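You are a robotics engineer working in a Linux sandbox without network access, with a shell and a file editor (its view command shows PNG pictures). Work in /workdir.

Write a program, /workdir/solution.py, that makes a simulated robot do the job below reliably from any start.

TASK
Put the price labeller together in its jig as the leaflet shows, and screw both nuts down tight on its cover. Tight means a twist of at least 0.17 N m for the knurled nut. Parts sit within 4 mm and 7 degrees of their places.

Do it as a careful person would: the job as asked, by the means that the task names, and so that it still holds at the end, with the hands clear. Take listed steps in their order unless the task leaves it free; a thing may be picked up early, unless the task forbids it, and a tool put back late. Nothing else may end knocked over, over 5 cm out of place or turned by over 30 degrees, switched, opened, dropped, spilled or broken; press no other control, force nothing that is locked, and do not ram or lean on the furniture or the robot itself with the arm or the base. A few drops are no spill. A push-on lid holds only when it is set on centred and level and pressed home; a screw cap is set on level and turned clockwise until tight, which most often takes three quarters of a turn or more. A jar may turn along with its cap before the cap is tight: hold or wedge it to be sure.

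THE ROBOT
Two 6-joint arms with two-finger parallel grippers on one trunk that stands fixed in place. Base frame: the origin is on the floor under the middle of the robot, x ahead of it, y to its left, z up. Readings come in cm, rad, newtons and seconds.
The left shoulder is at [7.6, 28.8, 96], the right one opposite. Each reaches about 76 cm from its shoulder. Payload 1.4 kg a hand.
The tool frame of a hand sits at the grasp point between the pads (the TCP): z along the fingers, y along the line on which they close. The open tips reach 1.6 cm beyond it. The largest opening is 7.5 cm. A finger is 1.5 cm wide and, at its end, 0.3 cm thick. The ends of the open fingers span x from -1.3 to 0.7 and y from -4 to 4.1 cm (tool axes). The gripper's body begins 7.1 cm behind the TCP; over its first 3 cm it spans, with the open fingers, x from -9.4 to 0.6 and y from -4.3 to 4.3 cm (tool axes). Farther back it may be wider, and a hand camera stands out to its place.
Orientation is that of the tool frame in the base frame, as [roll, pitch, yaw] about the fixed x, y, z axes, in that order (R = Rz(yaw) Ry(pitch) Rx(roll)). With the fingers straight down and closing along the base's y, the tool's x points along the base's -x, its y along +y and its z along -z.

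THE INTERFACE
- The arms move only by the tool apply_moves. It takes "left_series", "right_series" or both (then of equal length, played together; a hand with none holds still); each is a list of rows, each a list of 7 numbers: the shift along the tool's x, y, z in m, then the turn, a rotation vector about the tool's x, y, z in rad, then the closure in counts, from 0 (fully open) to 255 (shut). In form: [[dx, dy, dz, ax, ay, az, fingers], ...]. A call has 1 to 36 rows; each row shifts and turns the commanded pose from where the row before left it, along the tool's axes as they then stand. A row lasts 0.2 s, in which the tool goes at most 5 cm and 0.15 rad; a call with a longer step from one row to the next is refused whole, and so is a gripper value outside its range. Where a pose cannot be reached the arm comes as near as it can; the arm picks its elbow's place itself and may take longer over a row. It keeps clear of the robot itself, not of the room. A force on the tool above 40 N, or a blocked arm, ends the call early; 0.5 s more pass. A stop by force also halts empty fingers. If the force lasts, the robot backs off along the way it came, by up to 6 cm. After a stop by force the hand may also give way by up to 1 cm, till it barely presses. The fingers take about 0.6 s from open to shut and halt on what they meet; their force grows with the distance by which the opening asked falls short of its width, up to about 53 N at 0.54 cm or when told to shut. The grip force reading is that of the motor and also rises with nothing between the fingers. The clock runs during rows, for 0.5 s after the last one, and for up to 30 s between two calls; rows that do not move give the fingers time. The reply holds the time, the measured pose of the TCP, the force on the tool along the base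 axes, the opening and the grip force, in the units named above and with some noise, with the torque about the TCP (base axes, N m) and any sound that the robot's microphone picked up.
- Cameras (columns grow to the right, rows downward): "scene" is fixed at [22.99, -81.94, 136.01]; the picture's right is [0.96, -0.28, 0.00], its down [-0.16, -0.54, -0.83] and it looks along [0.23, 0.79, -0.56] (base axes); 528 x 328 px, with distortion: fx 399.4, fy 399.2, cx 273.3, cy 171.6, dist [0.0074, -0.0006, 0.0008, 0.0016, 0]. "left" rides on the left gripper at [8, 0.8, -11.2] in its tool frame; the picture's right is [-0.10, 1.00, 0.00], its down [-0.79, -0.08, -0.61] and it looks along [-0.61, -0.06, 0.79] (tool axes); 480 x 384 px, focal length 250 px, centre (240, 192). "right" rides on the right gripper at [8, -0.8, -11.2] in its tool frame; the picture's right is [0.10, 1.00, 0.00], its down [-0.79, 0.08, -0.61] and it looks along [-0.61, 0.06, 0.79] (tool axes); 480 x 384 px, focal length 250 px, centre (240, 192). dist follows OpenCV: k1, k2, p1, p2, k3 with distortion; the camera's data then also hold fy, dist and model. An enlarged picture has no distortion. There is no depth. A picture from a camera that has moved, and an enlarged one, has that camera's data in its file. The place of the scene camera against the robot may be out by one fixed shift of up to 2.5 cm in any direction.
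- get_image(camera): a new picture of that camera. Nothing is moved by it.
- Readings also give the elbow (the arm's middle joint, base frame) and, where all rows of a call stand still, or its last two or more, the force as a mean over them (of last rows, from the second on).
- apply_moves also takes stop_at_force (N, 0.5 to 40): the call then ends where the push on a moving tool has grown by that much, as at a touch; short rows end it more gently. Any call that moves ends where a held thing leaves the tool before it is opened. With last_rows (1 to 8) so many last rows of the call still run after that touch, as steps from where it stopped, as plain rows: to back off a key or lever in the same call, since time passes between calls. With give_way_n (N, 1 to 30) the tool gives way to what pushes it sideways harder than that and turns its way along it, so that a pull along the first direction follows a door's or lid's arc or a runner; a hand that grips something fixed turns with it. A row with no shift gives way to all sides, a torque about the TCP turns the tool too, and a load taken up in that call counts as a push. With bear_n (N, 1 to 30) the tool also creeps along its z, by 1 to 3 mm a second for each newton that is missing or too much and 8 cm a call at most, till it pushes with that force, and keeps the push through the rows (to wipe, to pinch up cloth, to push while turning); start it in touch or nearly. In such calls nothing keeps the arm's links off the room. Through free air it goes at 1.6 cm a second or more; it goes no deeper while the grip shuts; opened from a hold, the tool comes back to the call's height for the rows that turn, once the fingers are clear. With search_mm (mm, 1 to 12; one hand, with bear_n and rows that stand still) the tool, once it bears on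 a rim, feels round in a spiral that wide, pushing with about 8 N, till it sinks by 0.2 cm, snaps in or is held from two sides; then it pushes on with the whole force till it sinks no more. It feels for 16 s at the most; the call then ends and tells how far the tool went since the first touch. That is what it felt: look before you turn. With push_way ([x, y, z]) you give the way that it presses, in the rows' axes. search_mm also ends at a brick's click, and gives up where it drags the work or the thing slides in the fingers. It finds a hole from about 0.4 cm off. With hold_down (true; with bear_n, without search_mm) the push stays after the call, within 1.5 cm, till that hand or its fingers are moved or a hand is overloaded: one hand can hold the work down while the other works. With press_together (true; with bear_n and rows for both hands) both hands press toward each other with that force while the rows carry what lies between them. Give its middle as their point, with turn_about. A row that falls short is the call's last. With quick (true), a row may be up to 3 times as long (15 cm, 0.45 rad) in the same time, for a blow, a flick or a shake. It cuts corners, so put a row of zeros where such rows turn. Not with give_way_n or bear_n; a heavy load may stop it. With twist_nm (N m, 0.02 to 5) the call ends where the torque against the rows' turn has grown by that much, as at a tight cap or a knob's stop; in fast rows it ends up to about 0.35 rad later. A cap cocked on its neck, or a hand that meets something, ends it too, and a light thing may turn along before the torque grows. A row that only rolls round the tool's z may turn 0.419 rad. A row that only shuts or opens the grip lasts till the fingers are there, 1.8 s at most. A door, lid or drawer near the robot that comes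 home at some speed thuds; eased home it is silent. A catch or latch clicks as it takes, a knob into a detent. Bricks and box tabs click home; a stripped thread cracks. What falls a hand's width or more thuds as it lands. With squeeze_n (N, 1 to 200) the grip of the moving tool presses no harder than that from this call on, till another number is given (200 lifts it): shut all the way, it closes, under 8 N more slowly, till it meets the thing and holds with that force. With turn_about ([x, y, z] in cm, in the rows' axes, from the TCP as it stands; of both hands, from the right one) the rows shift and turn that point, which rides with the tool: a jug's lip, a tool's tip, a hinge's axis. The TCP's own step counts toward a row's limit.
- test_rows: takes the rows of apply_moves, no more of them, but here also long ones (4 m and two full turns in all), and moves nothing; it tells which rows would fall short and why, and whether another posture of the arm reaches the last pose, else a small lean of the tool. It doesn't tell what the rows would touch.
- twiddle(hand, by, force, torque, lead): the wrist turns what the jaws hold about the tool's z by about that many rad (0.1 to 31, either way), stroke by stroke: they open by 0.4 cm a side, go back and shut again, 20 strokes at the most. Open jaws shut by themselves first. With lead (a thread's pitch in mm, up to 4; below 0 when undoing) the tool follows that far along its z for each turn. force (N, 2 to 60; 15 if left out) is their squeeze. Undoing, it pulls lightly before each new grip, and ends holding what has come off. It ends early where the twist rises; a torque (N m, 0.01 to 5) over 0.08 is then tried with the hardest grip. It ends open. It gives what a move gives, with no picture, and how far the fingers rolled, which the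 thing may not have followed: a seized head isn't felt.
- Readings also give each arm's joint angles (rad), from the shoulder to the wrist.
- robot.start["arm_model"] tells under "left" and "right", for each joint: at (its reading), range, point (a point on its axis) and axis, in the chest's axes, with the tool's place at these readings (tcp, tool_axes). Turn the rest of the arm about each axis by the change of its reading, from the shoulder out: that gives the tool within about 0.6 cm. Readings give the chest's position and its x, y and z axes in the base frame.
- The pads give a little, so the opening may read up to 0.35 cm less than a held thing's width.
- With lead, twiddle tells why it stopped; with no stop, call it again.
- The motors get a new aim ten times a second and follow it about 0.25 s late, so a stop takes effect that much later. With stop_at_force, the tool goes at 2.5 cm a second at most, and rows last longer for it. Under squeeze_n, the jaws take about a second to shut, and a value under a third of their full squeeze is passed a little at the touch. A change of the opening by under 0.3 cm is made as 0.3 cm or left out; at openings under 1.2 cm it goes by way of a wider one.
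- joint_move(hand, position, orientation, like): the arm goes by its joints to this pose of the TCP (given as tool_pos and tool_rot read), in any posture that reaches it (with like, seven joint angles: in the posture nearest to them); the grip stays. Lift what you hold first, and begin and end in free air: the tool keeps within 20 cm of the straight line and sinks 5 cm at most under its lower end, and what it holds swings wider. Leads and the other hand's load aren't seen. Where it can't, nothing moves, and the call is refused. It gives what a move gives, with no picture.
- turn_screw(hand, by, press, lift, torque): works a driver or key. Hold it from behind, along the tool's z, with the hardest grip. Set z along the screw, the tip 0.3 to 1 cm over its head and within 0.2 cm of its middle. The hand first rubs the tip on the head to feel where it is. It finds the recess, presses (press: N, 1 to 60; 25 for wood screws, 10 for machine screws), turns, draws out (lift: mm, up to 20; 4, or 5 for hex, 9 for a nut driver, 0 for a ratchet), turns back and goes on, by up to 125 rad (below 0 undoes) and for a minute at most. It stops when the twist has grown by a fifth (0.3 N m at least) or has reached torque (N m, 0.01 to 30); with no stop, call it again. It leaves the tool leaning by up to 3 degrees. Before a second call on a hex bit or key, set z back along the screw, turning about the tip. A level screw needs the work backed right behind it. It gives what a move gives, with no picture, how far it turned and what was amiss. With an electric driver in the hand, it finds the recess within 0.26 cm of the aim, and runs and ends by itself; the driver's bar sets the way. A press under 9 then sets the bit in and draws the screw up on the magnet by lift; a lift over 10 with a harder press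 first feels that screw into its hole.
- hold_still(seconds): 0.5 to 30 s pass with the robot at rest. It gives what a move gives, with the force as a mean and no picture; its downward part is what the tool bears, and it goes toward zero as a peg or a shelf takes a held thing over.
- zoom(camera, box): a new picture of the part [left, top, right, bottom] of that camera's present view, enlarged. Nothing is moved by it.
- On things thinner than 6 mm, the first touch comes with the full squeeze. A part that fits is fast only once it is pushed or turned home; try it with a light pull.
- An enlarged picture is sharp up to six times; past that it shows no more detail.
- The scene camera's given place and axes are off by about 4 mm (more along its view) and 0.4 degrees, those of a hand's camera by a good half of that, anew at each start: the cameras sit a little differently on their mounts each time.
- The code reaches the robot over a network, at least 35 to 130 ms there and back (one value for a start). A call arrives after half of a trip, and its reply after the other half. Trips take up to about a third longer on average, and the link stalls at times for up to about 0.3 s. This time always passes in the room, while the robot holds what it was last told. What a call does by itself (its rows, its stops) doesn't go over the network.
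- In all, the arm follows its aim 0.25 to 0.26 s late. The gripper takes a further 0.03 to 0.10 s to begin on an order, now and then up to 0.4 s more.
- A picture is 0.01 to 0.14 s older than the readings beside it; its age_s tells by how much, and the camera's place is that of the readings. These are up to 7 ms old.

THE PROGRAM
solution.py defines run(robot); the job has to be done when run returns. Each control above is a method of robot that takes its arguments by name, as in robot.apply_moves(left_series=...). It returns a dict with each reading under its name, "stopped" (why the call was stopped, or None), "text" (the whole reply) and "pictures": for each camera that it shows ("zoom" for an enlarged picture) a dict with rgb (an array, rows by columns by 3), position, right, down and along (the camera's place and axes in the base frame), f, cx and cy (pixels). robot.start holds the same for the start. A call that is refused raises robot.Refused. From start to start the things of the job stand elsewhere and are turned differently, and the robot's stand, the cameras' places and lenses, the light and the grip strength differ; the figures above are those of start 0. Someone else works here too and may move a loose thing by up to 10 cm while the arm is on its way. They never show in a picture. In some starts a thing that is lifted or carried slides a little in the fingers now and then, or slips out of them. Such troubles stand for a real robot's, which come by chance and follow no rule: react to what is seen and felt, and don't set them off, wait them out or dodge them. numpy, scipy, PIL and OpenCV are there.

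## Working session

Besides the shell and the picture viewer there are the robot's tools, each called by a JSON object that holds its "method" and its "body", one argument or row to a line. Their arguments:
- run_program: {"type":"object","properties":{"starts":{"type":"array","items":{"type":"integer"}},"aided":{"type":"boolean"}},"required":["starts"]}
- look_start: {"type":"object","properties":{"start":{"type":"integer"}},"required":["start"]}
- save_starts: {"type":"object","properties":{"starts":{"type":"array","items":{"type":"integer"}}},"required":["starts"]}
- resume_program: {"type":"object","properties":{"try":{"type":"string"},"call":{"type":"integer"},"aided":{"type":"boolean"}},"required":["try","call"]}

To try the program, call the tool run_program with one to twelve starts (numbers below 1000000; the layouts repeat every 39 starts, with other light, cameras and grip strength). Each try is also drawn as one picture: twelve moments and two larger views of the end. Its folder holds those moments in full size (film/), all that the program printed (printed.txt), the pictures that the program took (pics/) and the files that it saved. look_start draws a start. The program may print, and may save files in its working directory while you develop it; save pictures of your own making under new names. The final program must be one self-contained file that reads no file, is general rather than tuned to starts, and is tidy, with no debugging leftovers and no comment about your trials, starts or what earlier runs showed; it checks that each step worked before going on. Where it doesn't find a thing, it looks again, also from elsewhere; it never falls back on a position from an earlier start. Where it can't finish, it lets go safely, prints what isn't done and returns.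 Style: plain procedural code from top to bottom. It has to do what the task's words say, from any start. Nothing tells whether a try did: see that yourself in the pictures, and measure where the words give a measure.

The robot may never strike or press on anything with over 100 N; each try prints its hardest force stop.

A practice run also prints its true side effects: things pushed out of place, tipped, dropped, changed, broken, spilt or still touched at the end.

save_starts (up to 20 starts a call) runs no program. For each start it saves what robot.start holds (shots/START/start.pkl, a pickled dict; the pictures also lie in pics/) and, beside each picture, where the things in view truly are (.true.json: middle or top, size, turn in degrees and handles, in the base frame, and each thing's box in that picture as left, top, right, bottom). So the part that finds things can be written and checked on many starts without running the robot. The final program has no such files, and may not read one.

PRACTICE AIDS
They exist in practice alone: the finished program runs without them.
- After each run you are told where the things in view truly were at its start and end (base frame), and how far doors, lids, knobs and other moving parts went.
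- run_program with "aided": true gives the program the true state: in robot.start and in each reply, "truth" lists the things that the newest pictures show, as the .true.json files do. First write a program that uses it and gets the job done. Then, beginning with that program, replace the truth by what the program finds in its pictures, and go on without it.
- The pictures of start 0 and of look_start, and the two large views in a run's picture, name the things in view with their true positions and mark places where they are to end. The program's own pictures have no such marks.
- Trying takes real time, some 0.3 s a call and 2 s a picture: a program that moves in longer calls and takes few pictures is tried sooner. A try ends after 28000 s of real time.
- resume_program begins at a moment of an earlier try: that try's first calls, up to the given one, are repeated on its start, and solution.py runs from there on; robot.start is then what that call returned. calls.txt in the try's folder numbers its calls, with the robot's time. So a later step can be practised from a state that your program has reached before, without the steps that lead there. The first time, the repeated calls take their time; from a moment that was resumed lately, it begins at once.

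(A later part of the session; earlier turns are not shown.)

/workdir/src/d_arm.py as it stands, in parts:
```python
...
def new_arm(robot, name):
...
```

```bash
cd /workdir; cat src/c_fit.py src/d_arm.py; cat lib.py vis.py
```

```text
# ---------------------------------------------------------------- fitting a shape to pictures

def project(view, points):
    seen = carry(inverse(view["pose"]), points)
    return seen[..., :2] / np.maximum(seen[..., 2:], 1e-3) * view["f"] + view["centre"]


def sample(image, pixels):
    pixels = (pixels - 0.5).astype(np.float32)
    return cv2.remap(image, pixels[..., 0], pixels[..., 1], cv2.INTER_LINEAR, borderMode=cv2.BORDER_REPLICATE)


def in_picture(view, pixels, border=0):
    height, width = view["rgb"].shape[:2]
    return np.all((pixels > border) & (pixels < (width - border, height - border)), axis=-1)


def outline(shape, eye):
    """The shape's edges and the contours of its round parts, in its own frame."""
    points, tangents = [shape["points"]], [shape["tangents"]]
    for x, y, radius, low, high in shape["barrels"]:
        away = np.hypot(eye[0] - x, eye[1] - y)
        bearing = np.arctan2(eye[1] - y, eye[0] - x)
        for side in (-1, 1):
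            angle = bearing + side * np.arccos(min(1.0, radius / away))
            z = np.linspace(low, high, 10)[1:-1]
            points.append(np.c_[0 * z + x + radius * np.cos(angle), 0 * z + y + radius * np.sin(angle), z])
            tangents.append(np.tile(UP, (len(z), 1)))
    return np.vstack(points), np.vstack(tangents)


def visible_edges(shape, pose, view, blockers):
    eye = view["pose"][:3, 3]
    own_eye = carry(inverse(pose), eye)
    points, tangents = outline(shape, own_eye)
    world = carry(pose, points)
    keep = np.flatnonzero(in_picture(view, project(view, world), 4) & ((world - eye) @ view["pose"][:3, 2] > 2))
    keep = keep[~hidden(points[keep], own_eye, shape["solids"])]
    keep = keep[~hidden(world[keep], eye, view["blockers"] + list(blockers), grow=0.08)]
    return keep, points[keep], tangents[keep]


def edge_strength(view, pixels, normals, reach):
    """How strong an edge is at each offset along each normal, from 0 to 1."""
    offsets = np.arange(-reach - 1, reach + 2)
    across = pixels[:, None] + offsets[None, :, None] * normals[:, None]
    along = np.c_[-normals[:, 1], normals[:, 0]][:, None]
    colours = sum(sample(view["smooth"], across + k * along) for k in (-2, -1, 0, 1, 2)) / 5
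    change = np.linalg.norm(colours[:, 2:] - colours[:, :-2], axis=2)
    return change / (change + 0.12 * colours[:, 1:-1].max(2) + 6)


def edge_terms(view, pose, points, tangents, pivot):
    """Pixels and normals of edge points, and how a step of the pose moves them along these normals."""
    world = carry(pose, points)
    pixels = project(view, world)
    along = unit(project(view, world + 0.01 * tangents @ pose[:3, :3].T) - pixels)
    normals = np.c_[-along[:, 1], along[:, 0]]
    seen = carry(inverse(view["pose"]), world)
    slope = np.c_[normals, -np.sum(normals * seen[:, :2], 1) / seen[:, 2]] * view["f"] / seen[:, 2:]
    slope = slope @ view["pose"][:3, :3].T
    return pixels, normals, np.c_[slope, np.cross(world - pivot, slope)]


def nearest_edges(strength, width):
    """Offset and strength of the likeliest edge on each profile."""
    reach = strength.shape[1] // 2
    offsets = np.arange(-reach, reach + 1)
    peaks = np.zeros_like(strength)
    inner = strength[:, 1:-1]
    peaks[:, 1:-1] = inner * (inner >= strength[:, :-2]) * (inner > strength[:, 2:]) * (inner > 0.17)
    best = np.clip(np.argmax(peaks * np.exp(-0.5 * (offsets / width) ** 2), 1), 1, 2 * reach - 1)
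    rows = np.arange(len(best))
    before, at, after = (s / (1 - s) for s in (strength[rows, best + k] for k in (-1, 0, 1)))
    return offsets[best] + 0.5 * (before - after) / np.minimum(before - 2 * at + after, -1e-6), peaks[rows, best]


def coarse_step(terms, information, reach):
    """The step of the pose that lays most edge points on edges, by an annealed random search."""
    random = np.random.default_rng(0)
    mean, spread = np.zeros(6), np.linalg.inv(information)
    for blur in (0.3, 0.2, 0.14, 0.1, 0.07, 0.05):
        steps = mean + random.standard_normal((500, 6)) @ np.linalg.cholesky(spread).T
        score = np.zeros(len(steps))
        for strength, slope in terms:
            half = strength.shape[1] // 2
            soft = ndimage.maximum_filter1d(strength, 1 + 2 * int(0.5 * blur * half * min(1, 0.8 / reach)), axis=1)
            soft = ndimage.gaussian_filter1d(soft, max(0.5, 0.4 * blur * half * min(1, 0.8 / reach)), axis=1)
            soft[:, [0, -1]] = np.median(soft)
            index = np.clip(np.rint(slope @ steps.T).astype(int) + half, 0, 2 * half)
            score += np.take_along_axis(soft, index, 1).sum(0)
        best = steps[np.argsort(-score)[:30]]
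        mean, spread = best.mean(0), 1.3 * np.cov(best.T) + 0.03 * spread
    return best[0]


def fit_shape(shape, pose, views, spread, reach=0.5, pivot=None, blockers=(), axes=np.eye(3)):
    """Move the shape onto the edges in the views.

    The spread is the uncertainty of the given pose: three shifts and three turns about the pivot, along the
    given axes. Gives the pose, the share of its visible edges that the views bear out, and their number.
    """
    start = pose
    pivot = pose[:3, 3] if pivot is None else pivot
    both = np.kron(np.eye(2), axes)
    information = both @ np.diag(1 / np.square(spread)) @ both.T
    widths = [reach] * (reach > 0.2) + [reach / 2] * (reach > 0.6) + [0.15, 0.08, 0.05, 0.03]
    for width in widths:
        if width >= 0.08:
            edges = [(view, *visible_edges(shape, pose, view, blockers)[1:]) for view in views]
            edges = [entry for entry in edges if len(entry[1]) > 3]
            if not edges:
                return pose, 0.0, 0
        terms, slopes, offsets, strengths, scales = [], [], [], [], []
        for view, points, tangents in edges:
            pixels, normals, slope = edge_terms(view, pose, points, tangents, pivot)
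            per_cm = np.median(np.linalg.norm(slope[:, :3], axis=1))
            soft = max(width * per_cm, 1.2)
            strength = edge_strength(view, pixels, normals, int(soft if width > 0.2 else 2 * soft) + 2)
            offset, peak = nearest_edges(strength, soft)
            terms.append((strength, slope))
            slopes.append(slope)
            offsets.append(offset)
            strengths.append(peak)
            scales.append(np.full(len(offset), max(0.4 * soft, 0.6)))
        if width > 0.2:
            pose = nudged(pose, coarse_step(terms, information * (reach / width) ** 2, width), pivot)
            continue
        slope, offset, peak, scale = (np.concatenate(part) for part in (slopes, offsets, strengths, scales))
        moved = np.r_[carry(pose @ inverse(start), pivot) - pivot, difference(pose, start)[3:]]
        step = np.zeros(6)
        for _ in range(5):
            weight = peak / (1 + ((offset - slope @ step) / scale) ** 2) ** 2 / (2 * scale) ** 2
            step = np.linalg.solve((slope.T * weight) @ slope + information,
                                   (slope.T * weight) @ offset - information @ moved)
        pose = nudged(pose, step, pivot)
    return pose, np.mean((np.abs(offset - slope @ step) < 2 * scale) & (peak > 0.25)), len(offset)


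# ---------------------------------------------------------------- the arms

SHOULDER, UPPER_ARM, FOREARM, WRIST_DROP = 2.0, 26.4, (24.5, 6.0), 7.4
WRIST_TO_TCP = np.array([4.4, 0.0, 16.63])
FINGERS_DOWN = np.diag([-1.0, 1.0, -1.0])
FRICTION = np.array([0.0025, 0.006, 0.006, 0.005, 0.004, 0.004])

# Errors of the readings: joint zeros (6), sag (4), place of the arm (3), its lean (2), camera on its mount (6).
USUAL_ERRORS = np.r_[np.zeros(6), 0.01, 0.004, 0.016, 0.008, np.zeros(11)]
ERROR_SPREAD = np.r_[[0.012] * 3, [0.06] * 3, [0.006] * 4, [1.2] * 3, [0.008] * 2, [0.2] * 3, [0.004] * 3]


def hand_turn(yaw, pitch):
    """Fingers closing level, seen from the camera's side toward the yaw, leaning away from it by the pitch."""
    return turn((0, 0, yaw)) @ turn((0, -pitch, 0)) @ FINGERS_DOWN


def chain(arm, angles):
    """Tool pose for the angles swing, shoulder, elbow, wrist, side and roll."""
    swing, shoulder, elbow, wrist, side, roll = angles
    fore = shoulder + elbow - np.pi / 2
    hand = fore + wrist - np.pi / 2
    out = (SHOULDER + UPPER_ARM * np.sin(shoulder) + FOREARM[0] * np.cos(fore) + FOREARM[1] * np.sin(fore)
           - WRIST_DROP * np.sin(hand))
    high = (UPPER_ARM * np.cos(shoulder) - FOREARM[0] * np.sin(fore) + FOREARM[1] * np.cos(fore)
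            - WRIST_DROP * np.cos(hand))
    rotation = turn((0, 0, swing)) @ turn((0, hand, 0)) @ turn((side, 0, 0)) @ turn((0, 0, roll)) @ FINGERS_DOWN
    return frame(arm["base"] + (out * np.cos(swing), out * np.sin(swing), high) + rotation @ WRIST_TO_TCP, rotation)


def unchain(arm, pose):
    """Angles for a tool pose; the elbow's is negative where the arm is too short."""
    x, y, z = pose[:3, 3] - pose[:3, :3] @ WRIST_TO_TCP - arm["base"]
    swing = np.arctan2(y, x)
    rest = turn((0, 0, -swing)) @ pose[:3, :3] @ FINGERS_DOWN
    hand, side, roll = np.arctan2(rest[0, 2], rest[2, 2]), -np.arcsin(rest[1, 2]), np.arctan2(rest[1, 0], rest[1, 1])
    out, high = np.hypot(x, y) - SHOULDER + WRIST_DROP * np.sin(hand), z + WRIST_DROP * np.cos(hand)
    fore = np.hypot(*FOREARM)
    cosine = (out ** 2 + high ** 2 - UPPER_ARM ** 2 - fore ** 2) / (2 * UPPER_ARM * fore)
    bend = np.arccos(np.clip(cosine, -1, 1))
    shoulder = np.arctan2(out, high) - np.arctan2(fore * np.sin(bend), UPPER_ARM + fore * np.cos(bend))
    elbow = bend + np.arctan2(FOREARM[1], FOREARM[0])
    return np.array([swing, shoulder, elbow if cosine < 1 else -cosine, hand + np.pi - shoulder - elbow, side, roll])


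def joint_errors(errors, angles):
    _, shoulder, elbow, wrist, side, _ = angles
    fore = np.sin(shoulder + elbow)
    sag = np.array([(np.sin(shoulder) + fore) / 2, fore, np.sin(shoulder + elbow + wrist), -np.sin(side)])
    return errors[:6] + np.r_[0, errors[6:10] * sag, 0]


def stand(arm, errors):
    return nudged(np.eye(4), np.r_[errors[10:15], 0], arm["base"])


def true_tool(arm, angles, errors):
    return stand(arm, errors) @ chain(arm, angles + joint_errors(errors, angles))


def true_mount(arm, errors):
    return frame(errors[15:18], turn(errors[18:21])) @ arm["mount"]


def angles_for(arm, pose):
    """The readings at which the tool truly has this pose."""
    angles = unchain(arm, arm["unstand"] @ pose)
    return angles - joint_errors(arm["errors"], angles)


def slack(arm, angles):
    """How far the nearest joint is from where the arm stops being usable."""
    return min(np.min(angles - arm["low"]), np.min(arm["high"] - angles))


def reachable(arm, pose, spare=0.0):
    camera = carry(pose, arm["mount"][:3, 3]) - arm["base"]
    wrist = carry(pose, -WRIST_TO_TCP) - arm["base"]
    return (min(np.hypot(*camera[:2]) + 3, np.hypot(*wrist[:2])) > 14
            and slack(arm, angles_for(arm, pose)) > spare)


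def tool(arm):
    return true_tool(arm, arm["angles"], arm["errors"])


def camera_pose(picture):
    return frame(picture["position"], squared_up(np.c_[picture["right"], picture["down"], picture["along"]]))


def read_pose(reply, name):
    return frame(reply[name + "_tool_pos"], Rotation.from_euler("xyz", reply[name + "_tool_rot"]).as_matrix())


def new_arm(robot, name):
    model = robot.start["arm_model"][name]
    limits = np.array(model["range"])
    picture = robot.start["pictures"][name]
    arm = {
        "robot": robot, "name": name, "side": 1 if name == "left" else -1,
        "base": np.r_[model["point"][0][:2], model["point"][1][2]] + robot.start["chest position"],
        "low": np.array([-1.6, limits[1, 0], 0.45, limits[4, 0], -1.3, limits[6, 0] + 0.05]),
        "high": np.array([1.6, limits[1, 1], limits[3, 1] - 0.1, limits[4, 1] - 0.03, 1.3, limits[6, 1] - 0.05]),
        "mount": inverse(read_pose(robot.start, name)) @ camera_pose(picture),
        "focal": picture["f"], "centre": np.array([picture["cx"], picture["cy"]], float),
        "errors": USUAL_ERRORS.copy(), "unstand": np.eye(4), "sightings": [],
        "friction": FRICTION.copy(), "closure": 0, "squeeze": 200, "in_step": False,
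    }
    take_readings(arm, robot.start)
    arm["command"] = arm["angles"].copy()
    return arm


def take_readings(arm, reply):
    name = arm["name"]
    arm["angles"] = unchain(arm, read_pose(reply, name))
    arm["width"] = reply[name + "_width"]
    arm["force"] = np.array(reply[name + "_contact_force"], float)
    arm["torque"] = np.array(reply[name + "_wrist_torque"], float)


def calibrate(arm):
    """Fit the errors of the readings to the camera poses that the case gave away."""
    def residuals(scaled):
        errors = USUAL_ERRORS + scaled * ERROR_SPREAD
        mount = true_mount(arm, errors)
        misses = np.array([difference(true_tool(arm, angles, errors) @ mount, camera)
                           for angles, camera in arm["sightings"]]) / np.repeat([0.07, 0.002], 3)
        return np.r_[(misses / (1 + np.mean(misses ** 2, 1, keepdims=True) / 9) ** 0.25).ravel(), scaled]

    scaled = least_squares(residuals, (arm["errors"] - USUAL_ERRORS) / ERROR_SPREAD, max_nfev=12).x
    arm["errors"] = USUAL_ERRORS + scaled * ERROR_SPREAD
    arm["unstand"] = inverse(stand(arm, arm["errors"]))


def play(arm, path, rest=1, **options):
    """Command the joints through a path of angles, one row each. Tells why the call was stopped, if it was."""
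    rows, pose = [], chain(arm, arm["command"])
    for angles in path:
        step = inverse(pose) @ chain(arm, angles)
        pose = pose @ step
        rows.append([*map(float, step[:3, 3] / 100), *map(float, turn_vector(step[:3, :3])), arm["closure"]])
    rows += [[0.0] * 6 + [arm["closure"]]] * rest
    for first in range(0, len(rows), 36):
        reply = arm["robot"].apply_moves(**{arm["name"] + "_series": rows[first:first + 36]}, **options)
        take_readings(arm, reply)
        if reply["stopped"]:
            arm["command"], arm["in_step"] = arm["angles"].copy(), False
            return reply["stopped"]
    if len(path):
        arm["command"] = np.array(path[-1])
    return None


def resume_command(arm):
    """In free air, give the arm a command that is known, after a stop has changed it."""
    pose = chain(arm, arm["angles"])
    swing, shoulder, elbow, wrist, side, roll = arm["angles"]
    like = [-arm["side"] * swing, shoulder, 0, elbow, wrist, np.pi / 2 + arm["side"] * side, arm["side"] * roll]
    command = arm["angles"].copy()
    try:
        take_readings(arm, arm["robot"].joint_move(
            hand=arm["name"], position=pose[:3, 3].tolist(), like=[float(angle) for angle in like],
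            orientation=Rotation.from_matrix(pose[:3, :3]).as_euler("xyz").tolist()))
    except arm["robot"].Refused:
        return
    arm["command"], arm["in_step"] = command, True


def paced(arm, corners, speed):
    """Rows along a path of angles, at up to this many cm a row, easing in and out."""
    poses = [chain(arm, angles) for angles in corners]
    steps = np.array([difference(after, before) for before, after in zip(poses, poses[1:])])
    cost = np.maximum(np.linalg.norm(steps[:, :3], axis=1) / speed,
                      np.linalg.norm(steps[:, 3:], axis=1) / min(0.13, 0.06 * speed))
    done = np.r_[0, np.cumsum(cost + 1e-6)]
    if done[-1] < 1:
        return [corners[-1]]
    pace = np.r_[0.5, np.ones(int(np.ceil(done[-1])) - 1), 0.7, 0.3]
    marks = np.cumsum(pace) / pace.sum() * done[-1]
    return list(np.array([np.interp(marks, done, joint) for joint in np.transpose(corners)]).T)


def between(start, end, share):
    step = difference(end, start) * share
    return frame(start[:3, 3] + step[:3], turn(step[3:]) @ start[:3, :3])


def move(arm, goal, speed=2.5, **options):
    """Go straight to the pose, with each joint commanded beyond it by as much as its friction holds it back."""
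    start, before = tool(arm), arm["angles"].copy()
    count = 1 + int(np.linalg.norm(difference(goal, start) * np.repeat([1, 15], 3)) / 1.5)
    corners, lead, last = [arm["command"]], arm["command"] - before, before
    for share in np.arange(1, count + 1) / count:
        angles = angles_for(arm, between(start, goal, share))
        angles[2] = max(angles[2], 0.3)
        way = angles - last
        lead = np.where(np.abs(way) > 0.0006, arm["friction"] * np.sign(way),
                        np.clip(lead, -0.6 * arm["friction"], 0.6 * arm["friction"]))
        corners.append(angles + lead)
        last = angles
    return play(arm, paced(arm, corners, speed), **options)


def settle(arm, goal, within=0.05, tries=6):
    """Move to the pose in free air and correct until the readings agree with it."""
    target = angles_for(arm, goal)
    for _ in range(tries):
        way = target - arm["angles"]
        if move(arm, goal):
            return False
        trailing = np.sign(way) * (arm["command"] - arm["angles"])
        learned = np.clip(trailing + 0.0003 * (np.abs(target - arm["angles"] - way) < 0.0004), 0.3 * FRICTION,
                          3 * FRICTION)
        arm["friction"] += np.where(np.abs(way) > 0.0006, 0.6 * (learned - arm["friction"]), 0)
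        if np.linalg.norm(tool(arm)[:3, 3] - goal[:3, 3]) < within:
            return True
    return False


def swing(arm, goal, speed=4.0):
    """Go to the pose by the joints, no lower than its ends."""
    if not arm["in_step"]:
        resume_command(arm)
    start, end = arm["command"], angles_for(arm, goal)
    heights = chain(arm, start)[2, 3], chain(arm, end)[2, 3]
    corners = []
    for share in np.linspace(0, 1, 25):
        angles = start + share * (end - start)
        pose = chain(arm, angles)
        raised = unchain(arm, shifted(pose, max(0.0, np.interp(share, (0, 1), heights) - pose[2, 3]) * UP))
        corners.append(raised if slack(arm, raised) > 0 else angles)
    return play(arm, paced(arm, corners, speed))


def set_fingers(arm, opening, squeeze=200):
    arm["closure"], arm["squeeze"] = int(np.clip(round(255 * (1 - opening / 7.5)), 0, 255)), squeeze
    return play(arm, [], rest=3, squeeze_n=squeeze)


# ---------------------------------------------------------------- pictures

def eye_of(arm, pose=None):
    """The whole field of the hand's camera, now or at a tool pose."""
    pose = tool(arm) if pose is None else pose
    return {"pose": pose @ true_mount(arm, arm["errors"]), "f": arm["focal"], "centre": arm["centre"]}


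def look(arm, at=None, margin=8):
    """A picture from the hand's camera, enlarged to the given points if there are any."""
    view, size = eye_of(arm), 2 * arm["centre"]
    if at is None:
        picture = arm["robot"].get_image(camera=arm["name"])["pictures"][arm["name"]]
    else:
        pixels = np.clip(project(view, at), 0, size)
        part = size * np.clip(np.max((np.ptp(pixels, axis=0) + 2 * margin) / size), 1 / 6, 1)
        corner = np.clip((pixels.min(0) + pixels.max(0) - part) / 2, 0, size - part)
        box = [int(round(value)) for value in (*corner, *(corner + part))]
        picture = arm["robot"].zoom(camera=arm["name"], box=box)["pictures"]["zoom"]
    rgb = np.ascontiguousarray(picture["rgb"])
    view.update(rgb=rgb, smooth=cv2.GaussianBlur(rgb.astype(np.float32), (0, 0), 0.7), f=picture["f"],
                centre=np.array([picture["cx"], picture["cy"]], float),
                blockers=placed(hand_solids(arm["width"]), tool(arm)))
    return view

import glob,pickle,os,sys
for _f in sorted(glob.glob('/workdir/src/*.py')): exec(compile(open(_f).read(),_f,'exec'))
from dev import show,rectify
np.set_printoptions(precision=3,suppress=True,linewidth=170)
def overlay(view,items,s=2,col=(0,255,0)):
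    im=cv2.resize(view['rgb'],None,fx=s,fy=s,interpolation=cv2.INTER_CUBIC)
    for shape,pose in items:
        _,P,_=visible_edges(shape,pose,view,[])
        for u in project(view,carry(pose,P)): cv2.circle(im,(int((u[0]*s-.5)*16),int((u[1]*s-.5)*16)),int(16*max(.6,s*.6)),col,-1,cv2.LINE_AA,4)
    return im
def slim(v): return {k:x for k,x in v.items() if k!='smooth'}
def fat(v): return dict(v,smooth=cv2.GaussianBlur(v['rgb'].astype(np.float32),(0,0),0.7))
import glob,pickle
for _f in ('a_geometry','c_fit'): exec(open(f'/workdir/src/{_f}.py').read())
from dev import camT,show,rectify,pose as readpose
np.set_printoptions(precision=3,suppress=True,linewidth=170)
def mkview(p,C=None,blockers=()):
    return dict(rgb=p['rgb'],smooth=cv2.GaussianBlur(p['rgb'].astype(np.float32),(0,0),0.7),pose=camT(p) if C is None else C,f=p['f'],centre=np.array([p['cx'],p['cy']]),blockers=list(blockers))
def overlay(view,items,s=2,col=(0,255,0)):
    im=cv2.resize(view['rgb'],None,fx=s,fy=s,interpolation=cv2.INTER_CUBIC)
    for shape,pose in items:
        _,P,_=visible_edges(shape,pose,view,[])
        for u in project(view,carry(pose,P)): cv2.circle(im,(int((u[0]*s-.5)*16),int((u[1]*s-.5)*16)),int(16*max(.6,s*.6)),col,-1,cv2.LINE_AA,4)
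    return im
def hull(pts):
    from scipy.spatial import ConvexHull
    return np.unique(ConvexHull(np.array(pts,float)).equations.round(6),axis=0)
def rough_hand(width):
    S=[hull([(x,y,z) for x in (-10,1.0) for y in (-10,10) for z in (-7,-20)])]
    for s in (-1,1):
        h=width/2
        S.append(hull([(0.7,s*h,1.7),(-0.7,s*h,1.7),(0.7,s*(h+.4),1.7),(-0.7,s*(h+.4),1.7),(0.7,s*h,-7),(-8,s*h,-7),(0.7,s*(h+3.3),-7),(-8,s*(h+3.3),-7),(-2,s*(h+1),-1)]))
    return S
_cnt={'mode':None,'list':[],'i':0}
def add_line(shape, start, end, step=0.3, margin=0.1):
    start, end = np.array(start, float), np.array(end, float)
    length = np.linalg.norm(end - start); margin = min(margin, 0.3 * length); n=max(2, int(length / step))
    if _cnt['mode']=='rec': _cnt['list'].append(n)
    if _cnt['mode']=='play': n=_cnt['list'][_cnt['i']];_cnt['i']+=1
    along = np.linspace(margin, length - margin, n); tangent = (end - start) / length
    shape["points"] = np.vstack([shape["points"], start + along[:, None] * tangent])
    shape["tangents"] = np.vstack([shape["tangents"], np.tile(tangent, (len(along), 1))])
def bundle(build,P,G,widths,sig=None,pose_sig=None,shared=False,verbose=True):
    """G: groups with 'views' and object pose 'K' (shared: one pose for all)"""
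    P=dict(P);names=list(P);x0=np.array([P[k] for k in names],float);x=x0.copy();n=len(x)
    sg=np.array([(sig or {}).get(k,0.3) for k in names]);ng=1 if shared else len(G)
    for width in widths:
        _cnt.update(mode='rec',list=[]);s=build(dict(zip(names,x)));alt=[]
        for k in range(n):
            y=x.copy();y[k]+=1e-3;_cnt.update(mode='play',i=0);alt.append(build(dict(zip(names,y))))
        _cnt['mode']=None;A=[];O=[];W=[];S=[]
        for gi,g in enumerate(G):
            for v in g['views']:
                keep,p,t=visible_edges(s,g['K'],v,[])
                if len(p)<5: continue
                pix,nor,sl=edge_terms(v,g['K'],p,t,g['K'][:3,3])
                soft=max(width*np.median(np.linalg.norm(sl[:,:3],axis=1)),1.0)
                off,pk=nearest_edges(edge_strength(v,pix,nor,int(2*soft)+2),soft)
                eye=carry(inverse(g['K']),v['pose'][:3,3]);Jm=np.zeros((len(p),n+6*ng))
                so=sl[:,:3]@g['K'][:3,:3]
                for k in range(n): Jm[:,k]=np.sum((outline(alt[k],eye)[0][keep]-p)*so,1)/1e-3
                j=0 if shared else gi
                Jm[:,n+6*j:n+6*j+6]=sl;A.append(Jm);O.append(off);W.append(pk);S.append(np.full(len(p),max(.5*soft,.5)))
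        A,O,W,S=map(np.concatenate,(A,O,W,S));d=np.zeros(A.shape[1])
        pr=np.r_[1/sg**2,np.tile(1/np.square(pose_sig if pose_sig is not None else [1]*6),ng)]
        for _ in range(4):
            w=W/(1+((O-A@d)/S)**2)**2/(2*S)**2
            H=(A.T*w)@A+np.diag(pr);d=np.linalg.solve(H,(A.T*w)@O-pr*np.r_[x-x0,np.zeros(6*ng)])
        x+=d[:n]
        for gi,g in enumerate(G):
            j=0 if shared else gi;g['K']=nudged(g['K'],d[n+6*j:n+6*j+6],g['K'][:3,3])
        r=(O-A@d)[W>.25]
        if verbose: print(width,len(O),'med',np.median(abs(r)).round(3),'inl',np.mean(abs(r)<1).round(3))
    return dict(zip(names,[round(float(a),3) for a in x]))
```

View /workdir/start0/pics/000_scene.png

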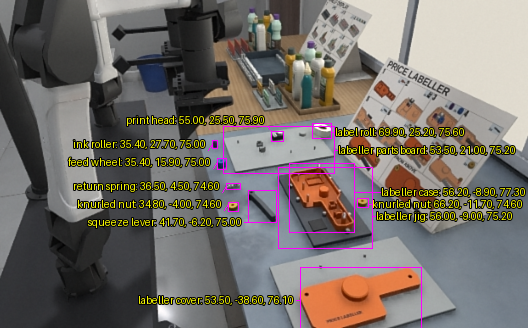

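```bash
cd /workdir; cat solution.py; cat dev.py; ls runs runs/005_start4 runs/005_start4/pics | head -80; python -c "
import json
t=json.load(open('shots/0/pics/000_scene.true.json'))
print(json.dumps(t)[:2500])"
```

```text
import sys; sys.path.insert(0,'/workdir')
from dev import *
def run(robot):
    D=Dev(robot);rng=np.random.default_rng(1)
    tr={t['name']:t for t in robot.start['truth']}
    c=np.array(tr['labeller case']['centre']);c[2]=76.5
    for h,other,sg in (('right','left',1),('left','right',-1)):
        D.jm(other,T(grip_R(0,0),[22,45*sg,100]))
        mount=np.linalg.inv(pose(robot.start,h))@camT(robot.start['pictures'][h]);p0=robot.start['pictures'][h]
        n=0
        while n<36:
            G=T(grip_R(rng.uniform(-120,120),rng.uniform(-15,35))@rv([rng.normal()*.1,0,0]),[rng.uniform(22,c[0]+8),-sg*rng.uniform(-12,38),rng.uniform(85,100)])
            C=G@mount;P=c+np.array([[0,-12,0],[0,12,0],[-5,5,0],[5,5,0]]);u=proj(p0,P,C)
            if ((P-C[:3,3])@C[:3,2]).min()<8 or u[:,0].min()<20 or u[:,0].max()>460 or u[:,1].min()<15 or u[:,1].max()>190: continue
            q,ok=D.arm[h].ik(G,D.q(h))
            if not ok or q[2]<0.45 or not D.jm(h,G): continue
            n+=1
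            for k in range(5 if n%12==0 else 1):
                if k:
                    d=[0,(0,2,0),(0,-2,0),(0,0,2),(0,0,-2)][k];w=[0,(0,0,.1),(0,0,-.1),(0,.08,0),(0,-.08,0)][k]
                    D.go(h,T(rv(w)@G[:3,:3],G[:3,3]+d));D.go(h,G)
                D.still(0.6);D.pic(h,tag=str(k))
                z=np.clip(min(480/(np.ptp(u[:,0])+60),384/(np.ptp(u[:,1])+60)),1.5,5);m=(u.min(0)+u.max(0))/2
                D.pic(h,boxat(m,z))
    D.save()
import numpy as np,pickle
from kin import *
def pose(r,h): return T(rpy(r[h+'_tool_rot']),r[h+'_tool_pos'])
class Dev:
    def __init__(s,robot):
        s.r=robot;s.arm={h:Arm(robot.start['arm_model'][h]) for h in ('left','right')}
        s.last=robot.start;s.cmd={h:pose(s.last,h) for h in s.arm};s.log=[];s.grip={'left':0,'right':0}
    def q(s,h): return np.array(s.last[h+'_joint angles'])[J]
    def jm(s,h,G):
        q,ok=s.arm[h].ik(G,s.q(h))
        if not ok: print('unreachable',h,G[:3,3]);return False
        try: s.last=s.r.joint_move(hand=h,position=list(G[:3,3]),orientation=list(Rot.from_matrix(G[:3,:3]).as_euler('xyz')),like=list(np.insert(q,2,0)))
        except s.r.Refused as e: print('refused',e);return False
        s.cmd[h]=G.copy();return True
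    def go(s,h,G,step=2.5,extra=0,**kw):
        C=s.cmd[h];w=Rot.from_matrix(C[:3,:3].T@G[:3,:3]).as_rotvec();d=G[:3,3]-C[:3,3]
        n=int(max(1,np.ceil(np.linalg.norm(d)/step),np.ceil(np.linalg.norm(w)/0.12)))
        rows=[list((C[:3,:3]@rv(w*k/n)).T@d/n/100)+list(w/n)+[s.grip[h]] for k in range(n)]+[[0]*6+[s.grip[h]]]*extra
        for i in range(0,len(rows),36): s.last=s.r.apply_moves(**{h+'_series':rows[i:i+36]},**kw)
        s.cmd[h]=G.copy() if not s.last['stopped'] else pose(s.last,h)
        return s.last
    def still(s,t=0.5): s.last=s.r.hold_still(seconds=t)
    def pic(s,h,box=None,tag=''):
        r=s.r.get_image(camera=h) if box is None else s.r.zoom(camera=h,box=[int(b) for b in box])
        p=r['pictures'][h if box is None else 'zoom']
        s.log.append(dict(tag=tag,hand=h,box=box,pic=p,read={k:v for k,v in s.last.items() if k not in('pictures','text','truth','arm_model')},truth=r.get('truth'),cmd=s.cmd.get(h)))
        return p
    def save(s): pickle.dump(dict(log=s.log,model=s.r.start['arm_model']),open('log.pkl','wb'))
def camT(p): 
    R=np.array([p['right'],p['down'],p['along']],float).T;U,_,V=np.linalg.svd(R);return T(U@V,p['position'])
def proj(p,X,C=None):
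    C=camT(p) if C is None else C
    Y=(np.asarray(X,float)-C[:3,3])@C[:3,:3];return Y[...,:2]/Y[...,2:]*p['f']+[p['cx'],p['cy']]
def boxat(c,z):
    w,h=480/z,384/z;x=np.clip(c[0]-w/2,0,480-w);y=np.clip(c[1]-h/2,0,384-h);return [round(x),round(y),round(x)+round(w),round(y)+round(h)]
def view(h,X,R,ang,dist):
    """tool pose that has X at `dist` from the camera, `ang` deg from tool z"""
    a=np.radians(ang);c=np.array([8,0,-11.2])+dist*np.array([-np.sin(a),0,np.cos(a)])
    return T(R,np.array(X)-R@c)
def rectify(p,C,z,x0,x1,y0,y1,s,grid=1):
    """top view: picture right = +y... rows = x growing downward"""
    import cv2
    X,Y=np.meshgrid(x0+(np.arange(int((x1-x0)*s))+.5)/s,y0+(np.arange(int((y1-y0)*s))+.5)/s,indexing='ij')
    u=proj(p,np.stack([X,Y,X*0+z],-1),C).astype(np.float32)-0.5
    im=cv2.remap(p['rgb'],u[...,0],u[...,1],cv2.INTER_CUBIC)
    if grid:
        o=im.copy()
        for x in np.arange(np.ceil(x0),x1,grid):
            cv2.line(o,(0,int((x-x0)*s)),(im.shape[1],int((x-x0)*s)),(0,255,255),1);cv2.putText(im,f'{x:g}',(2,int((x-x0)*s)-2),0,.45,(255,255,255),1)
        for y in np.arange(np.ceil(y0),y1,grid):
            cv2.line(o,(int((y-y0)*s),0),(int((y-y0)*s),im.shape[0]),(0,255,255),1);cv2.putText(im,f'{y:g}',(int((y-y0)*s)+2,12),0,.45,(255,255,255),1)
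        im=cv2.addWeighted(im,.75,o,.25,0)
    return im
def show(ims,cols=1,fn='/tmp/a.png',s=1):
    import cv2
    h=max(i.shape[0] for i in ims);w=max(i.shape[1] for i in ims)
    ims=[np.pad(i,((0,h-i.shape[0]),(0,w-i.shape[1]),(0,0))) for i in ims]
    while len(ims)%cols: ims.append(ims[0]*0)
    M=np.vstack([np.hstack(ims[i:i+cols]) for i in range(0,len(ims),cols)])
    if s!=1: M=cv2.resize(M,None,fx=s,fy=s,interpolation=cv2.INTER_AREA if s<1 else cv2.INTER_CUBIC)
    cv2.imwrite(fn,M[:,:,::-1])
runs:
002_start0
003_start0
004_start17
004_start4
005_start16
005_start4

runs/005_start4:
calls.txt
film
film.png
log.pkl
pics
printed.txt
solution.py

runs/005_start4/pics:
000_left.json
000_left.png
000_right.json
000_right.png
000_scene.json
000_scene.png
004_right.json
004_right.png
005_zoom.json
005_zoom.png
009_right.json
009_right.png
010_zoom.json
010_zoom.png
013_right.json
013_right.png
014_zoom.json
014_zoom.png
018_right.json
018_right.png
019_zoom.json
019_zoom.png
022_right.json
022_right.png
023_zoom.json
023_zoom.png
027_right.json
027_right.png
028_zoom.json
028_zoom.png
031_right.json
031_right.png
032_zoom.json
032_zoom.png
037_right.json
037_right.png
038_zoom.json
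038_zoom.png
041_right.json
041_right.png
042_zoom.json
042_zoom.png
046_right.json
046_right.png
047_zoom.json
047_zoom.png
050_right.json
050_right.png
051_zoom.json
051_zoom.png
055_right.json
055_right.png
056_zoom.json
056_zoom.png
060_right.json
060_right.png
061_zoom.json
061_zoom.png
066_right.json
066_right.png
067_zoom.json
067_zoom.png
{"time_s": 0.0, "things": [{"name": "label roll", "centre": [69.9, 25.2, 75.6], "size": [5.6, 5.6, 2.2], "yaw": -19.0, "tilt": 12, "foot_top_z": [73.8, 77.4], "box": [312, 123, 331, 138]}, {"name": "feed wheel", "centre": [35.4, 15.9, 75.0], "size": [2.6, 2.5, 2.0], "yaw": -136.0, "tilt": 0, "foot_top_z": [74.0, 76.0], "box": [217, 158, 226, 169]}, {"name": "ink roller", "centre": [35.4, 27.7, 75.0], "size": [1.5, 1.5, 2.0], "yaw": 15.0, "tilt": 0, "foot_top_z": [74.0, 76.0], "box": [212, 140, 217, 148]}, {"name": "print head", "centre": [55.0, 25.5, 75.9], "size": [2.4, 3.6, 2.2], "yaw": -90.0, "tilt": 0, "foot_top_z": [74.8, 77.0], "box": [271, 131, 283, 141]}, {"name": "return spring", "centre": [36.5, 4.5, 74.6], "size": [4.0, 1.2, 1.2], "yaw": 179.0, "tilt": 0, "foot_top_z": [74.0, 75.2], "box": [226, 183, 240, 189]}, {"name": "squeeze lever", "centre": [41.7, -6.2, 75.0], "size": [12.0, 2.5, 2.0], "yaw": -68.0, "tilt": 0, "foot_top_z": [74.0, 76.0], "box": [248, 190, 276, 222]}, {"name": "labeller cover", "centre": [53.5, -38.6, 76.1], "size": [23.9, 10.0, 2.6], "yaw": 1.0, "tilt": 0, "foot_top_z": [74.8, 77.4], "box": [300, 267, 421, 337]}, {"name": "knurled nut", "centre": [34.8, -4.0, 74.6], "size": [2.4, 2.3, 1.2], "yaw": -125.0, "tilt": 0, "foot_top_z": [74.0, 75.2], "box": [228, 202, 238, 211]}, {"name": "knurled nut", "centre": [66.2, -11.7, 74.6], "size": [2.4, 2.3, 1.2], "yaw": -49.0, "tilt": 0, "foot_top_z": [74.0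, 75.2], "box": [357, 198, 368, 207]}, {"name": "labeller case", "centre": [56.2, -8.9, 77.3], "size": [23.9, 10.0, 4.0], "yaw": -90.0, "tilt": 0, "foot_top_z": [75.3, 79.3], "box": [289, 163, 354, 232]}, {"name": "labeller jig", "centre": [56.0, -9.0, 75.2], "size": [28.0, 14.0, 2.4], "yaw": -90.0, "tilt": 0, "foot_top_z": [74.0, 76.4], "box": [278, 167, 372, 248]}, {"name": "labeller parts board", "centre": [53.5, 21.0, 75.2], "size": [20.0, 30.0, 2.4], "yaw": -90.0, "tilt": 0, "foot_top_z": [74.0, 76.4], "box": [223, 126, 334, 173]}]}
```

```bash
cd /workdir; cat mont.py; python - <<'E'
import json,glob
import numpy as np
for s in range(20):
    d={}
    for f in glob.glob(f'shots/{s}/pics/*.true.json'):
        t=json.load(open(f))
        t=t if isinstance(t,list) else t.get('things',t)
        for o in t:
            d[(o['name'],tuple(o.get('middle',o.get('top'))))]=o
    print(s,' | '.join(f"{k[0].split()[-1]} {k[1][0]:.0f},{k[1][1]:.0f}" for k in sorted(d) if k[0].split()[-1] in('jig','roll','wheel','roller','head','spring','lever','cover','nut')))
E
```

```text
import sys
from PIL import Image
def mont(files,out,cols=2,scale=1.0):
    ims=[Image.open(f).convert('RGB') for f in files]
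    ims=[i.resize((int(i.width*scale),int(i.height*scale)),Image.LANCZOS) for i in ims]
    w=max(i.width for i in ims);h=max(i.height for i in ims)
    rows=(len(ims)+cols-1)//cols
    M=Image.new('RGB',(w*cols,h*rows))
    for k,i in enumerate(ims): M.paste(i,((k%cols)*w,(k//cols)*h))
    M.save(out)
if __name__=='__main__':
    mont(sys.argv[4:],sys.argv[1],int(sys.argv[2]),float(sys.argv[3]))Traceback (most recent call last):
  File "<stdin>", line 9, in <module>
TypeError: 'NoneType' object is not iterable
```

```bash
cd /workdir; cat > tr.py <<'E'
import json,glob
def things(s):
    d={}
    for f in glob.glob(f'/workdir/shots/{s}/pics/*.true.json'):
        for o in json.load(open(f))['things']:
            if 'centre' in o: d[(o['name'],tuple(o['centre']))]=o
    return [d[k] for k in sorted(d)]
if __name__=='__main__':
  for s in range(20):
    print(s,' | '.join(f"{o['name'].split()[-1]} {o['centre'][0]:.0f},{o['centre'][1]:.0f}"+(f",y{o['yaw']:.0f}" if o['name'].split()[-1] in('head','spring','lever','cover') else '')+(f",T{o['tilt']}" if o['tilt']>2 else '') for o in things(s) if o['name'].split()[-1] in('jig','roll','wheel','roller','head','spring','lever','cover','nut')))
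E
python tr.py; python mont.py /tmp/a.png 2 1.4 runs/005_start4/pics/004_right.png runs/005_start4/pics/005_zoom.png runs/005_start4/pics/013_right.png runs/005_start4/pics/014_zoom.png
```

```text
0 wheel 35,16 | roller 35,28 | nut 35,-4 | nut 66,-12 | roll 70,25,T12 | cover 54,-39,y1 | jig 56,-9 | head 55,26,y-90 | spring 36,4,y179 | lever 42,-6,y-68
1 wheel 48,40 | roller 74,30 | nut 61,-14 | nut 62,-22 | roll 30,35 | cover 47,-30,y-3 | head 52,33,y127 | spring 40,22,y0 | lever 50,19,y-6
2 wheel 72,21 | roller 66,28 | nut 42,-22 | nut 64,-32 | roll 56,26 | cover 48,-35,y166 | jig 56,-9 | head 49,18,y-1 | spring 45,-2,y135 | lever 40,20,y97
3 wheel 69,30 | roller 44,19 | nut 41,-24,T42 | nut 50,-21 | roll 39,16 | cover 48,-37,y180 | jig 51,-4 | head 51,23,y-167 | spring 35,29,y59 | lever 29,31,y100
4 wheel 30,9 | roller 38,24 | nut 26,-13 | nut 43,-24 | roll 29,43,T12 | cover 36,-34,y2 | jig 41,1 | head 35,28,y119 | spring 55,28,y-94,T158 | lever 45,45,y1
5 wheel 36,21 | roller 37,4 | nut 40,-22 | nut 68,-26 | roll 44,22 | cover 53,-42,y0 | jig 56,-9 | head 52,16,y173 | spring 63,10,y86,T19 | lever 44,33,y-6,T90
6 wheel 25,4 | roller 52,-13 | nut 28,-20 | nut 51,-29 | roll 55,19,T11 | cover 38,-42,y4 | jig 41,-9 | head 42,20,y32 | spring 56,30,y64,T159 | lever 28,32,y-85,T7
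7 wheel 48,37 | roller 41,12 | nut 38,-1 | nut 65,-19 | roll 61,43,T9 | cover 52,-31,y2 | jig 56,1 | head 56,30,y86 | spring 36,17,y58 | lever 37,30,y32,T7
8 wheel 45,31 | roller 38,17 | nut 32,-13 | nut 35,-50 | roll 55,33,T12 | cover 42,-42,y2 | jig 46,-9 | head 42,23,y-112 | spring 63,24,y120 | lever 31,-1,y-114
9 wheel 44,2 | roller 34,9 | nut 38,-8 | nut 53,-22 | roll 57,17 | cover 51,-35,y-6 | jig 56,-4 | head 55,26,y105 | spring 42,16,y-174 | lever 42,34,y10
10 wheel 74,24 | roller 42,1 | nut 37,-20 | nut 63,-23 | roll 66,41 | cover 48,-40,y-92 | jig 56,-4 | head 55,30,y-90 | spring 36,26,y-161 | lever 39,18,y178
11 wheel 51,21 | roller 31,18 | nut 36,-16 | nut 45,-23 | roll 68,35 | cover 43,-32,y0 | jig 46,1 | head 44,33,y19 | spring 60,26,y-74 | lever 26,37,y-101
12 wheel 56,44 | roller 70,32 | nut 40,-3 | nut 54,-16 | roll 40,12 | cover 54,-33,y24 | jig 56,1 | head 49,33,y-178 | spring 36,39,y24 | lever 42,32,y-96
13 wheel 66,4 | roller 35,36 | nut 42,2 | nut 44,-15 | roll 43,37,T13 | cover 52,-36,y136 | jig 56,-4 | head 55,30,y-90 | spring 42,14,y84,T13 | lever 64,24,y-41
14 wheel 72,31 | roller 60,45 | nut 49,-21 | nut 64,-15 | roll 30,33 | cover 47,-34,y1 | jig 51,1 | head 52,32,y167 | spring 37,17,y-168 | lever 36,11,y-11
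15 wheel 31,7 | roller 35,15 | nut 34,-25 | nut 35,-14 | roll 74,33 | cover 48,-33,y2 | jig 51,1 | head 48,36,y92 | spring 34,17,y-177,T86 | lever 44,26,y-73
16 wheel 23,7 | roller 38,36 | nut 30,-4 | nut 40,-22 | roll 71,40 | cover 42,-32,y6 | jig 46,1 | head 47,32,y95 | spring 60,26,y-103 | lever 24,34,y103
17 wheel 68,29 | roller 52,22 | nut 30,-12 | nut 56,-27 | roll 52,35 | cover 43,-37,y1 | jig 46,-4 | head 43,22,y24 | spring 26,34,y-84 | lever 34,38,y12
18 wheel 45,24 | roller 30,28 | nut 36,-18 | nut 36,3 | roll 54,45 | cover 43,-29,y172 | jig 51,1 | head 50,36,y-90 | spring 38,24,y51 | lever 75,28,y33
19 wheel 39,43 | roller 45,22 | nut 34,-18 | nut 57,-4 | roll 30,8 | cover 43,-29,y-3 | jig 46,1 | head 39,28,y-29 | spring 32,43,y163,T135 | lever 51,38,y-47
```

View /tmp/a.png

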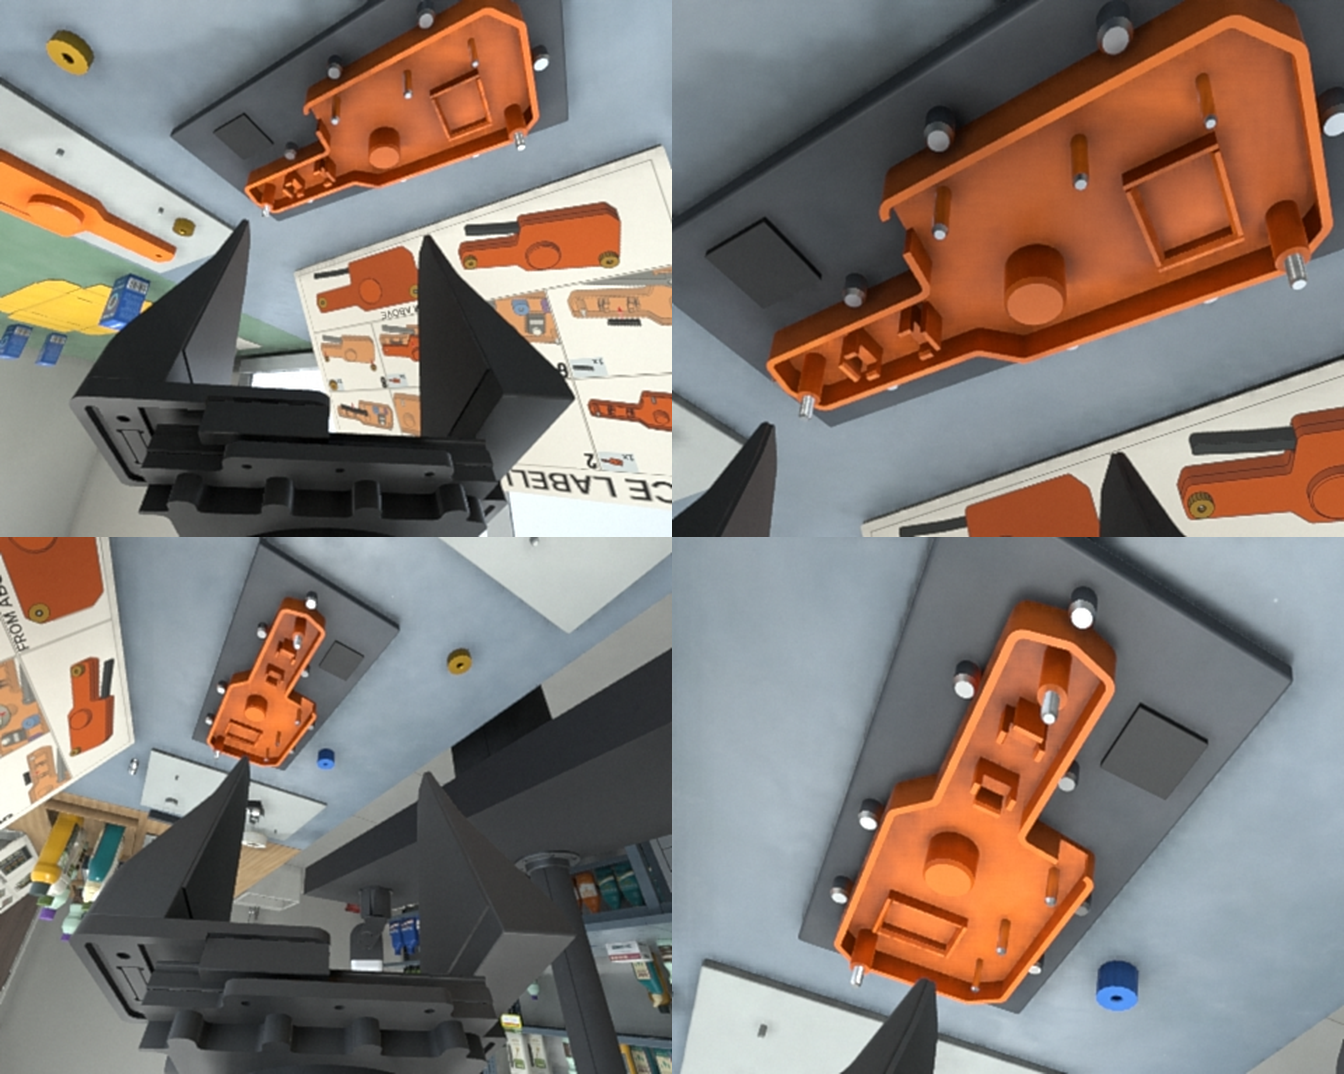

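```bash
cd /workdir; python - <<'E'
from lib import *
class R: pass
for s in range(20):
    st=pickle.load(open(f'shots/{s}/start.pkl','rb'));r=R();r.start=st
    out=[]
    for h in HANDS:
        a=new_arm(r,h);out.append(f"{np.round(st[h+'_tool_pos'])} {a['angles'].round(2)} w{st[h+'_width']}")
    print(s,*out, np.round(st['chest position'],1),st['pictures']['left']['f'])
print(a['low'],a['high'],a['base'],a['mount'])
print(st.keys()); print(st['text'][:1500])
E
```

```text
0 [ 25.  11. 102.] [-0.67  0.1   1.54  1.5  -0.01  0.67] w7.5 [ 25. -10. 103.] [ 0.69  0.15  1.48  1.51  0.01 -0.69] w7.5 [-0. -0. 96.] 249.8
1 [ 24.  49. 103.] [ 0.71  0.08  1.55  1.5   0.01 -0.7 ] w7.5 [ 28. -43.  97.] [-0.45  0.09  1.78  1.27 -0.01  0.45] w7.5 [ 0. -0. 96.] 249.8
2 [27. 46. 97.] [ 0.55  0.09  1.78  1.27  0.01 -0.55] w7.5 [ 31. -12.  97.] [ 0.54  0.26  1.57  1.31  0.01 -0.54] w7.5 [-0.  0. 96.] 249.8
3 [31. 13. 97.] [-0.53  0.25  1.58  1.31 -0.    0.53] w7.49 [ 30. -14.  97.] [ 0.5   0.2   1.65  1.29  0.01 -0.49] w7.49 [-0. -0. 96.] 249.8
4 [ 33.  22. 100.] [-0.26  0.2   1.54  1.4   0.01  0.26] w7.49 [27. -4. 97.] [ 0.8   0.35  1.44  1.34  0.   -0.79] w7.49 [ 0.  0. 96.] 249.8
5 [ 28.  44. 101.] [ 0.47  0.09  1.62  1.43  0.01 -0.47] w7.5 [ 34. -20.  97.] [ 0.31  0.27  1.56  1.31  0.   -0.3 ] w7.5 [ 0.  0. 96.] 249.8
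6 [31. 12. 97.] [-0.54  0.27  1.56  1.31 -0.    0.54] w7.5 [ 27. -19. 102.] [ 0.4   0.04  1.63  1.47  0.01 -0.4 ] w7.5 [-0.  0. 96.] 249.8
7 [34. 21. 97.] [-0.28  0.23  1.6   1.3   0.    0.28] w7.5 [ 31. -13.  97.] [ 0.54  0.26  1.57  1.31 -0.   -0.53] w7.5 [ 0. -0. 96.] 249.8
8 [30. 14. 97.] [-0.51  0.22  1.62  1.3  -0.01  0.51] w7.5 [ 31. -12.  97.] [ 0.55  0.29  1.53  1.32  0.01 -0.55] w7.5 [ 0. -0. 96.] 249.8
9 [31. 11. 99.] [-0.56  0.3   1.42  1.42 -0.01  0.55] w7.5 [ 25. -47. 101.] [-0.62  0.07  1.66  1.41 -0.01  0.62] w7.5 [ 0. -0. 96.] 249.8
10 [31. 13. 97.] [-0.53  0.25  1.58  1.31 -0.01  0.53] w7.5 [ 26. -46.  97.] [-0.56  0.09  1.78  1.27 -0.01  0.55] w7.5 [-0.  0. 96.] 249.8
11 [ 24.  48. 102.] [ 0.68  0.08  1.59  1.46  0.01 -0.67] w7.5 [ 27.  -7. 102.] [ 0.75  0.27  1.36  1.5  -0.   -0.75] w7.5 [ 0. -0. 96.] 249.8
12 [34. 25. 97.] [-0.15  0.21  1.64  1.3  -0.01  0.15] w7.49 [32. -9. 97.] [ 0.6   0.38  1.41  1.35 -0.   -0.6 ] w7.49 [ 0. -0. 96.] 249.8
13 [ 23.  50. 103.] [ 0.74  0.07  1.56  1.5   0.01 -0.74] w7.51 [26. -7. 99.] [ 0.74  0.24  1.52  1.38  0.   -0.74] w7.51 [ 0. -0. 96.] 249.8
14 [23. 49. 97.] [ 0.73  0.06  1.81  1.27  0.01 -0.72] w7.49 [ 32. -10.  97.] [ 0.58  0.33  1.48  1.33  0.   -0.57] w7.49 [-0. -0. 96.] 249.8
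15 [ 29.  17. 102.] [-0.45  0.12  1.53  1.48 -0.01  0.45] w7.5 [ 31. -12.  97.] [ 0.54  0.27  1.56  1.33  0.   -0.54] w7.5 [ 0. -0. 96.] 249.8
16 [30. 26. 97.] [-0.15  0.05  1.81  1.27  0.01  0.15] w7.5 [26. -7. 97.] [ 0.75  0.26  1.57  1.31 -0.   -0.75] w7.5 [-0.  0. 96.] 249.8
17 [35. 19. 97.] [-0.33  0.3   1.52  1.33 -0.    0.33] w7.5 [ 26.  -8. 102.] [ 0.72  0.21  1.44  1.49  0.   -0.72] w7.5 [-0.  0. 96.] 249.8
18 [ 30.  25. 100.] [-0.16  0.07  1.68  1.4  -0.    0.16] w7.51 [27. -5. 97.] [ 0.79  0.33  1.48  1.33 -0.01 -0.78] w7.51 [ 0.  0. 96.] 249.8
19 [ 29.  17. 101.] [-0.44  0.1   1.58  1.45  0.    0.44] w7.52 [ 32. -10.  97.] [ 0.59  0.36  1.43  1.34 -0.   -0.59] w7.52 [-0.  0. 96.] 249.8
[-1.6   -1.536  0.45  -1.536 -1.3   -2.009] [1.6   2.059 2.954 1.506 1.3   2.009] [  5.98 -29.99  96.01] [[  0.098  -0.786  -0.611   7.981]
 [  0.995   0.078   0.06   -0.803]
 [ -0.     -0.614   0.79  -11.203]
 [  0.      0.      0.      1.   ]]
dict_keys(['stopped', 'text', 'time_s', 'left_tool_pos', 'left_tool_rot', 'left_contact_force', 'left_wrist_torque', 'left_width', 'left_finger_force', 'left_joint angles', 'left_elbow', 'right_tool_pos', 'right_tool_rot', 'right_contact_force', 'right_wrist_torque', 'right_width', 'right_finger_force', 'right_joint angles', 'right_elbow', 'chest position', 'chest axes', 'pictures', 'arm_model'])
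time_s: 0.0
left_tool_pos: [28.6, 17.37, 101.41]
left_tool_rot: [-3.142, 0.005, 3.14]
left_contact_force: [1.2, 0.8, -0.1]
left_wrist_torque: [0.02, 0.0, 0.0]
left_width: 7.52
left_finger_force: 0.0
left_joint angles: [0.44, 0.101, 0.0, 1.581, 1.454, 1.573, 0.438]
left_elbow: [10.2, 27.98, 122.32]
right_tool_pos: [31.99, -9.59, 96.98]
right_tool_rot: [-3.14, 0.003, -3.136]
right_contact_force: [0.8, 0.3, -0.8]
right_wrist_torque: [0.01, -0.02, 0.0]
right_width: 7.52
right_finger_force: 0.0
right_joint angles: [0.593, 0.363, 0.0, 1.435, 1.342, 1.574, 0.588]
right_elbow: [15.41, -23.59, 120.71]
chest position: [-0.02, 0.01, 96.01]
chest axes: [[1.0, 0.0004, 0.0], [-0.0004, 1.0, 0.0], [0.0, 0.0, 1.0]]
```

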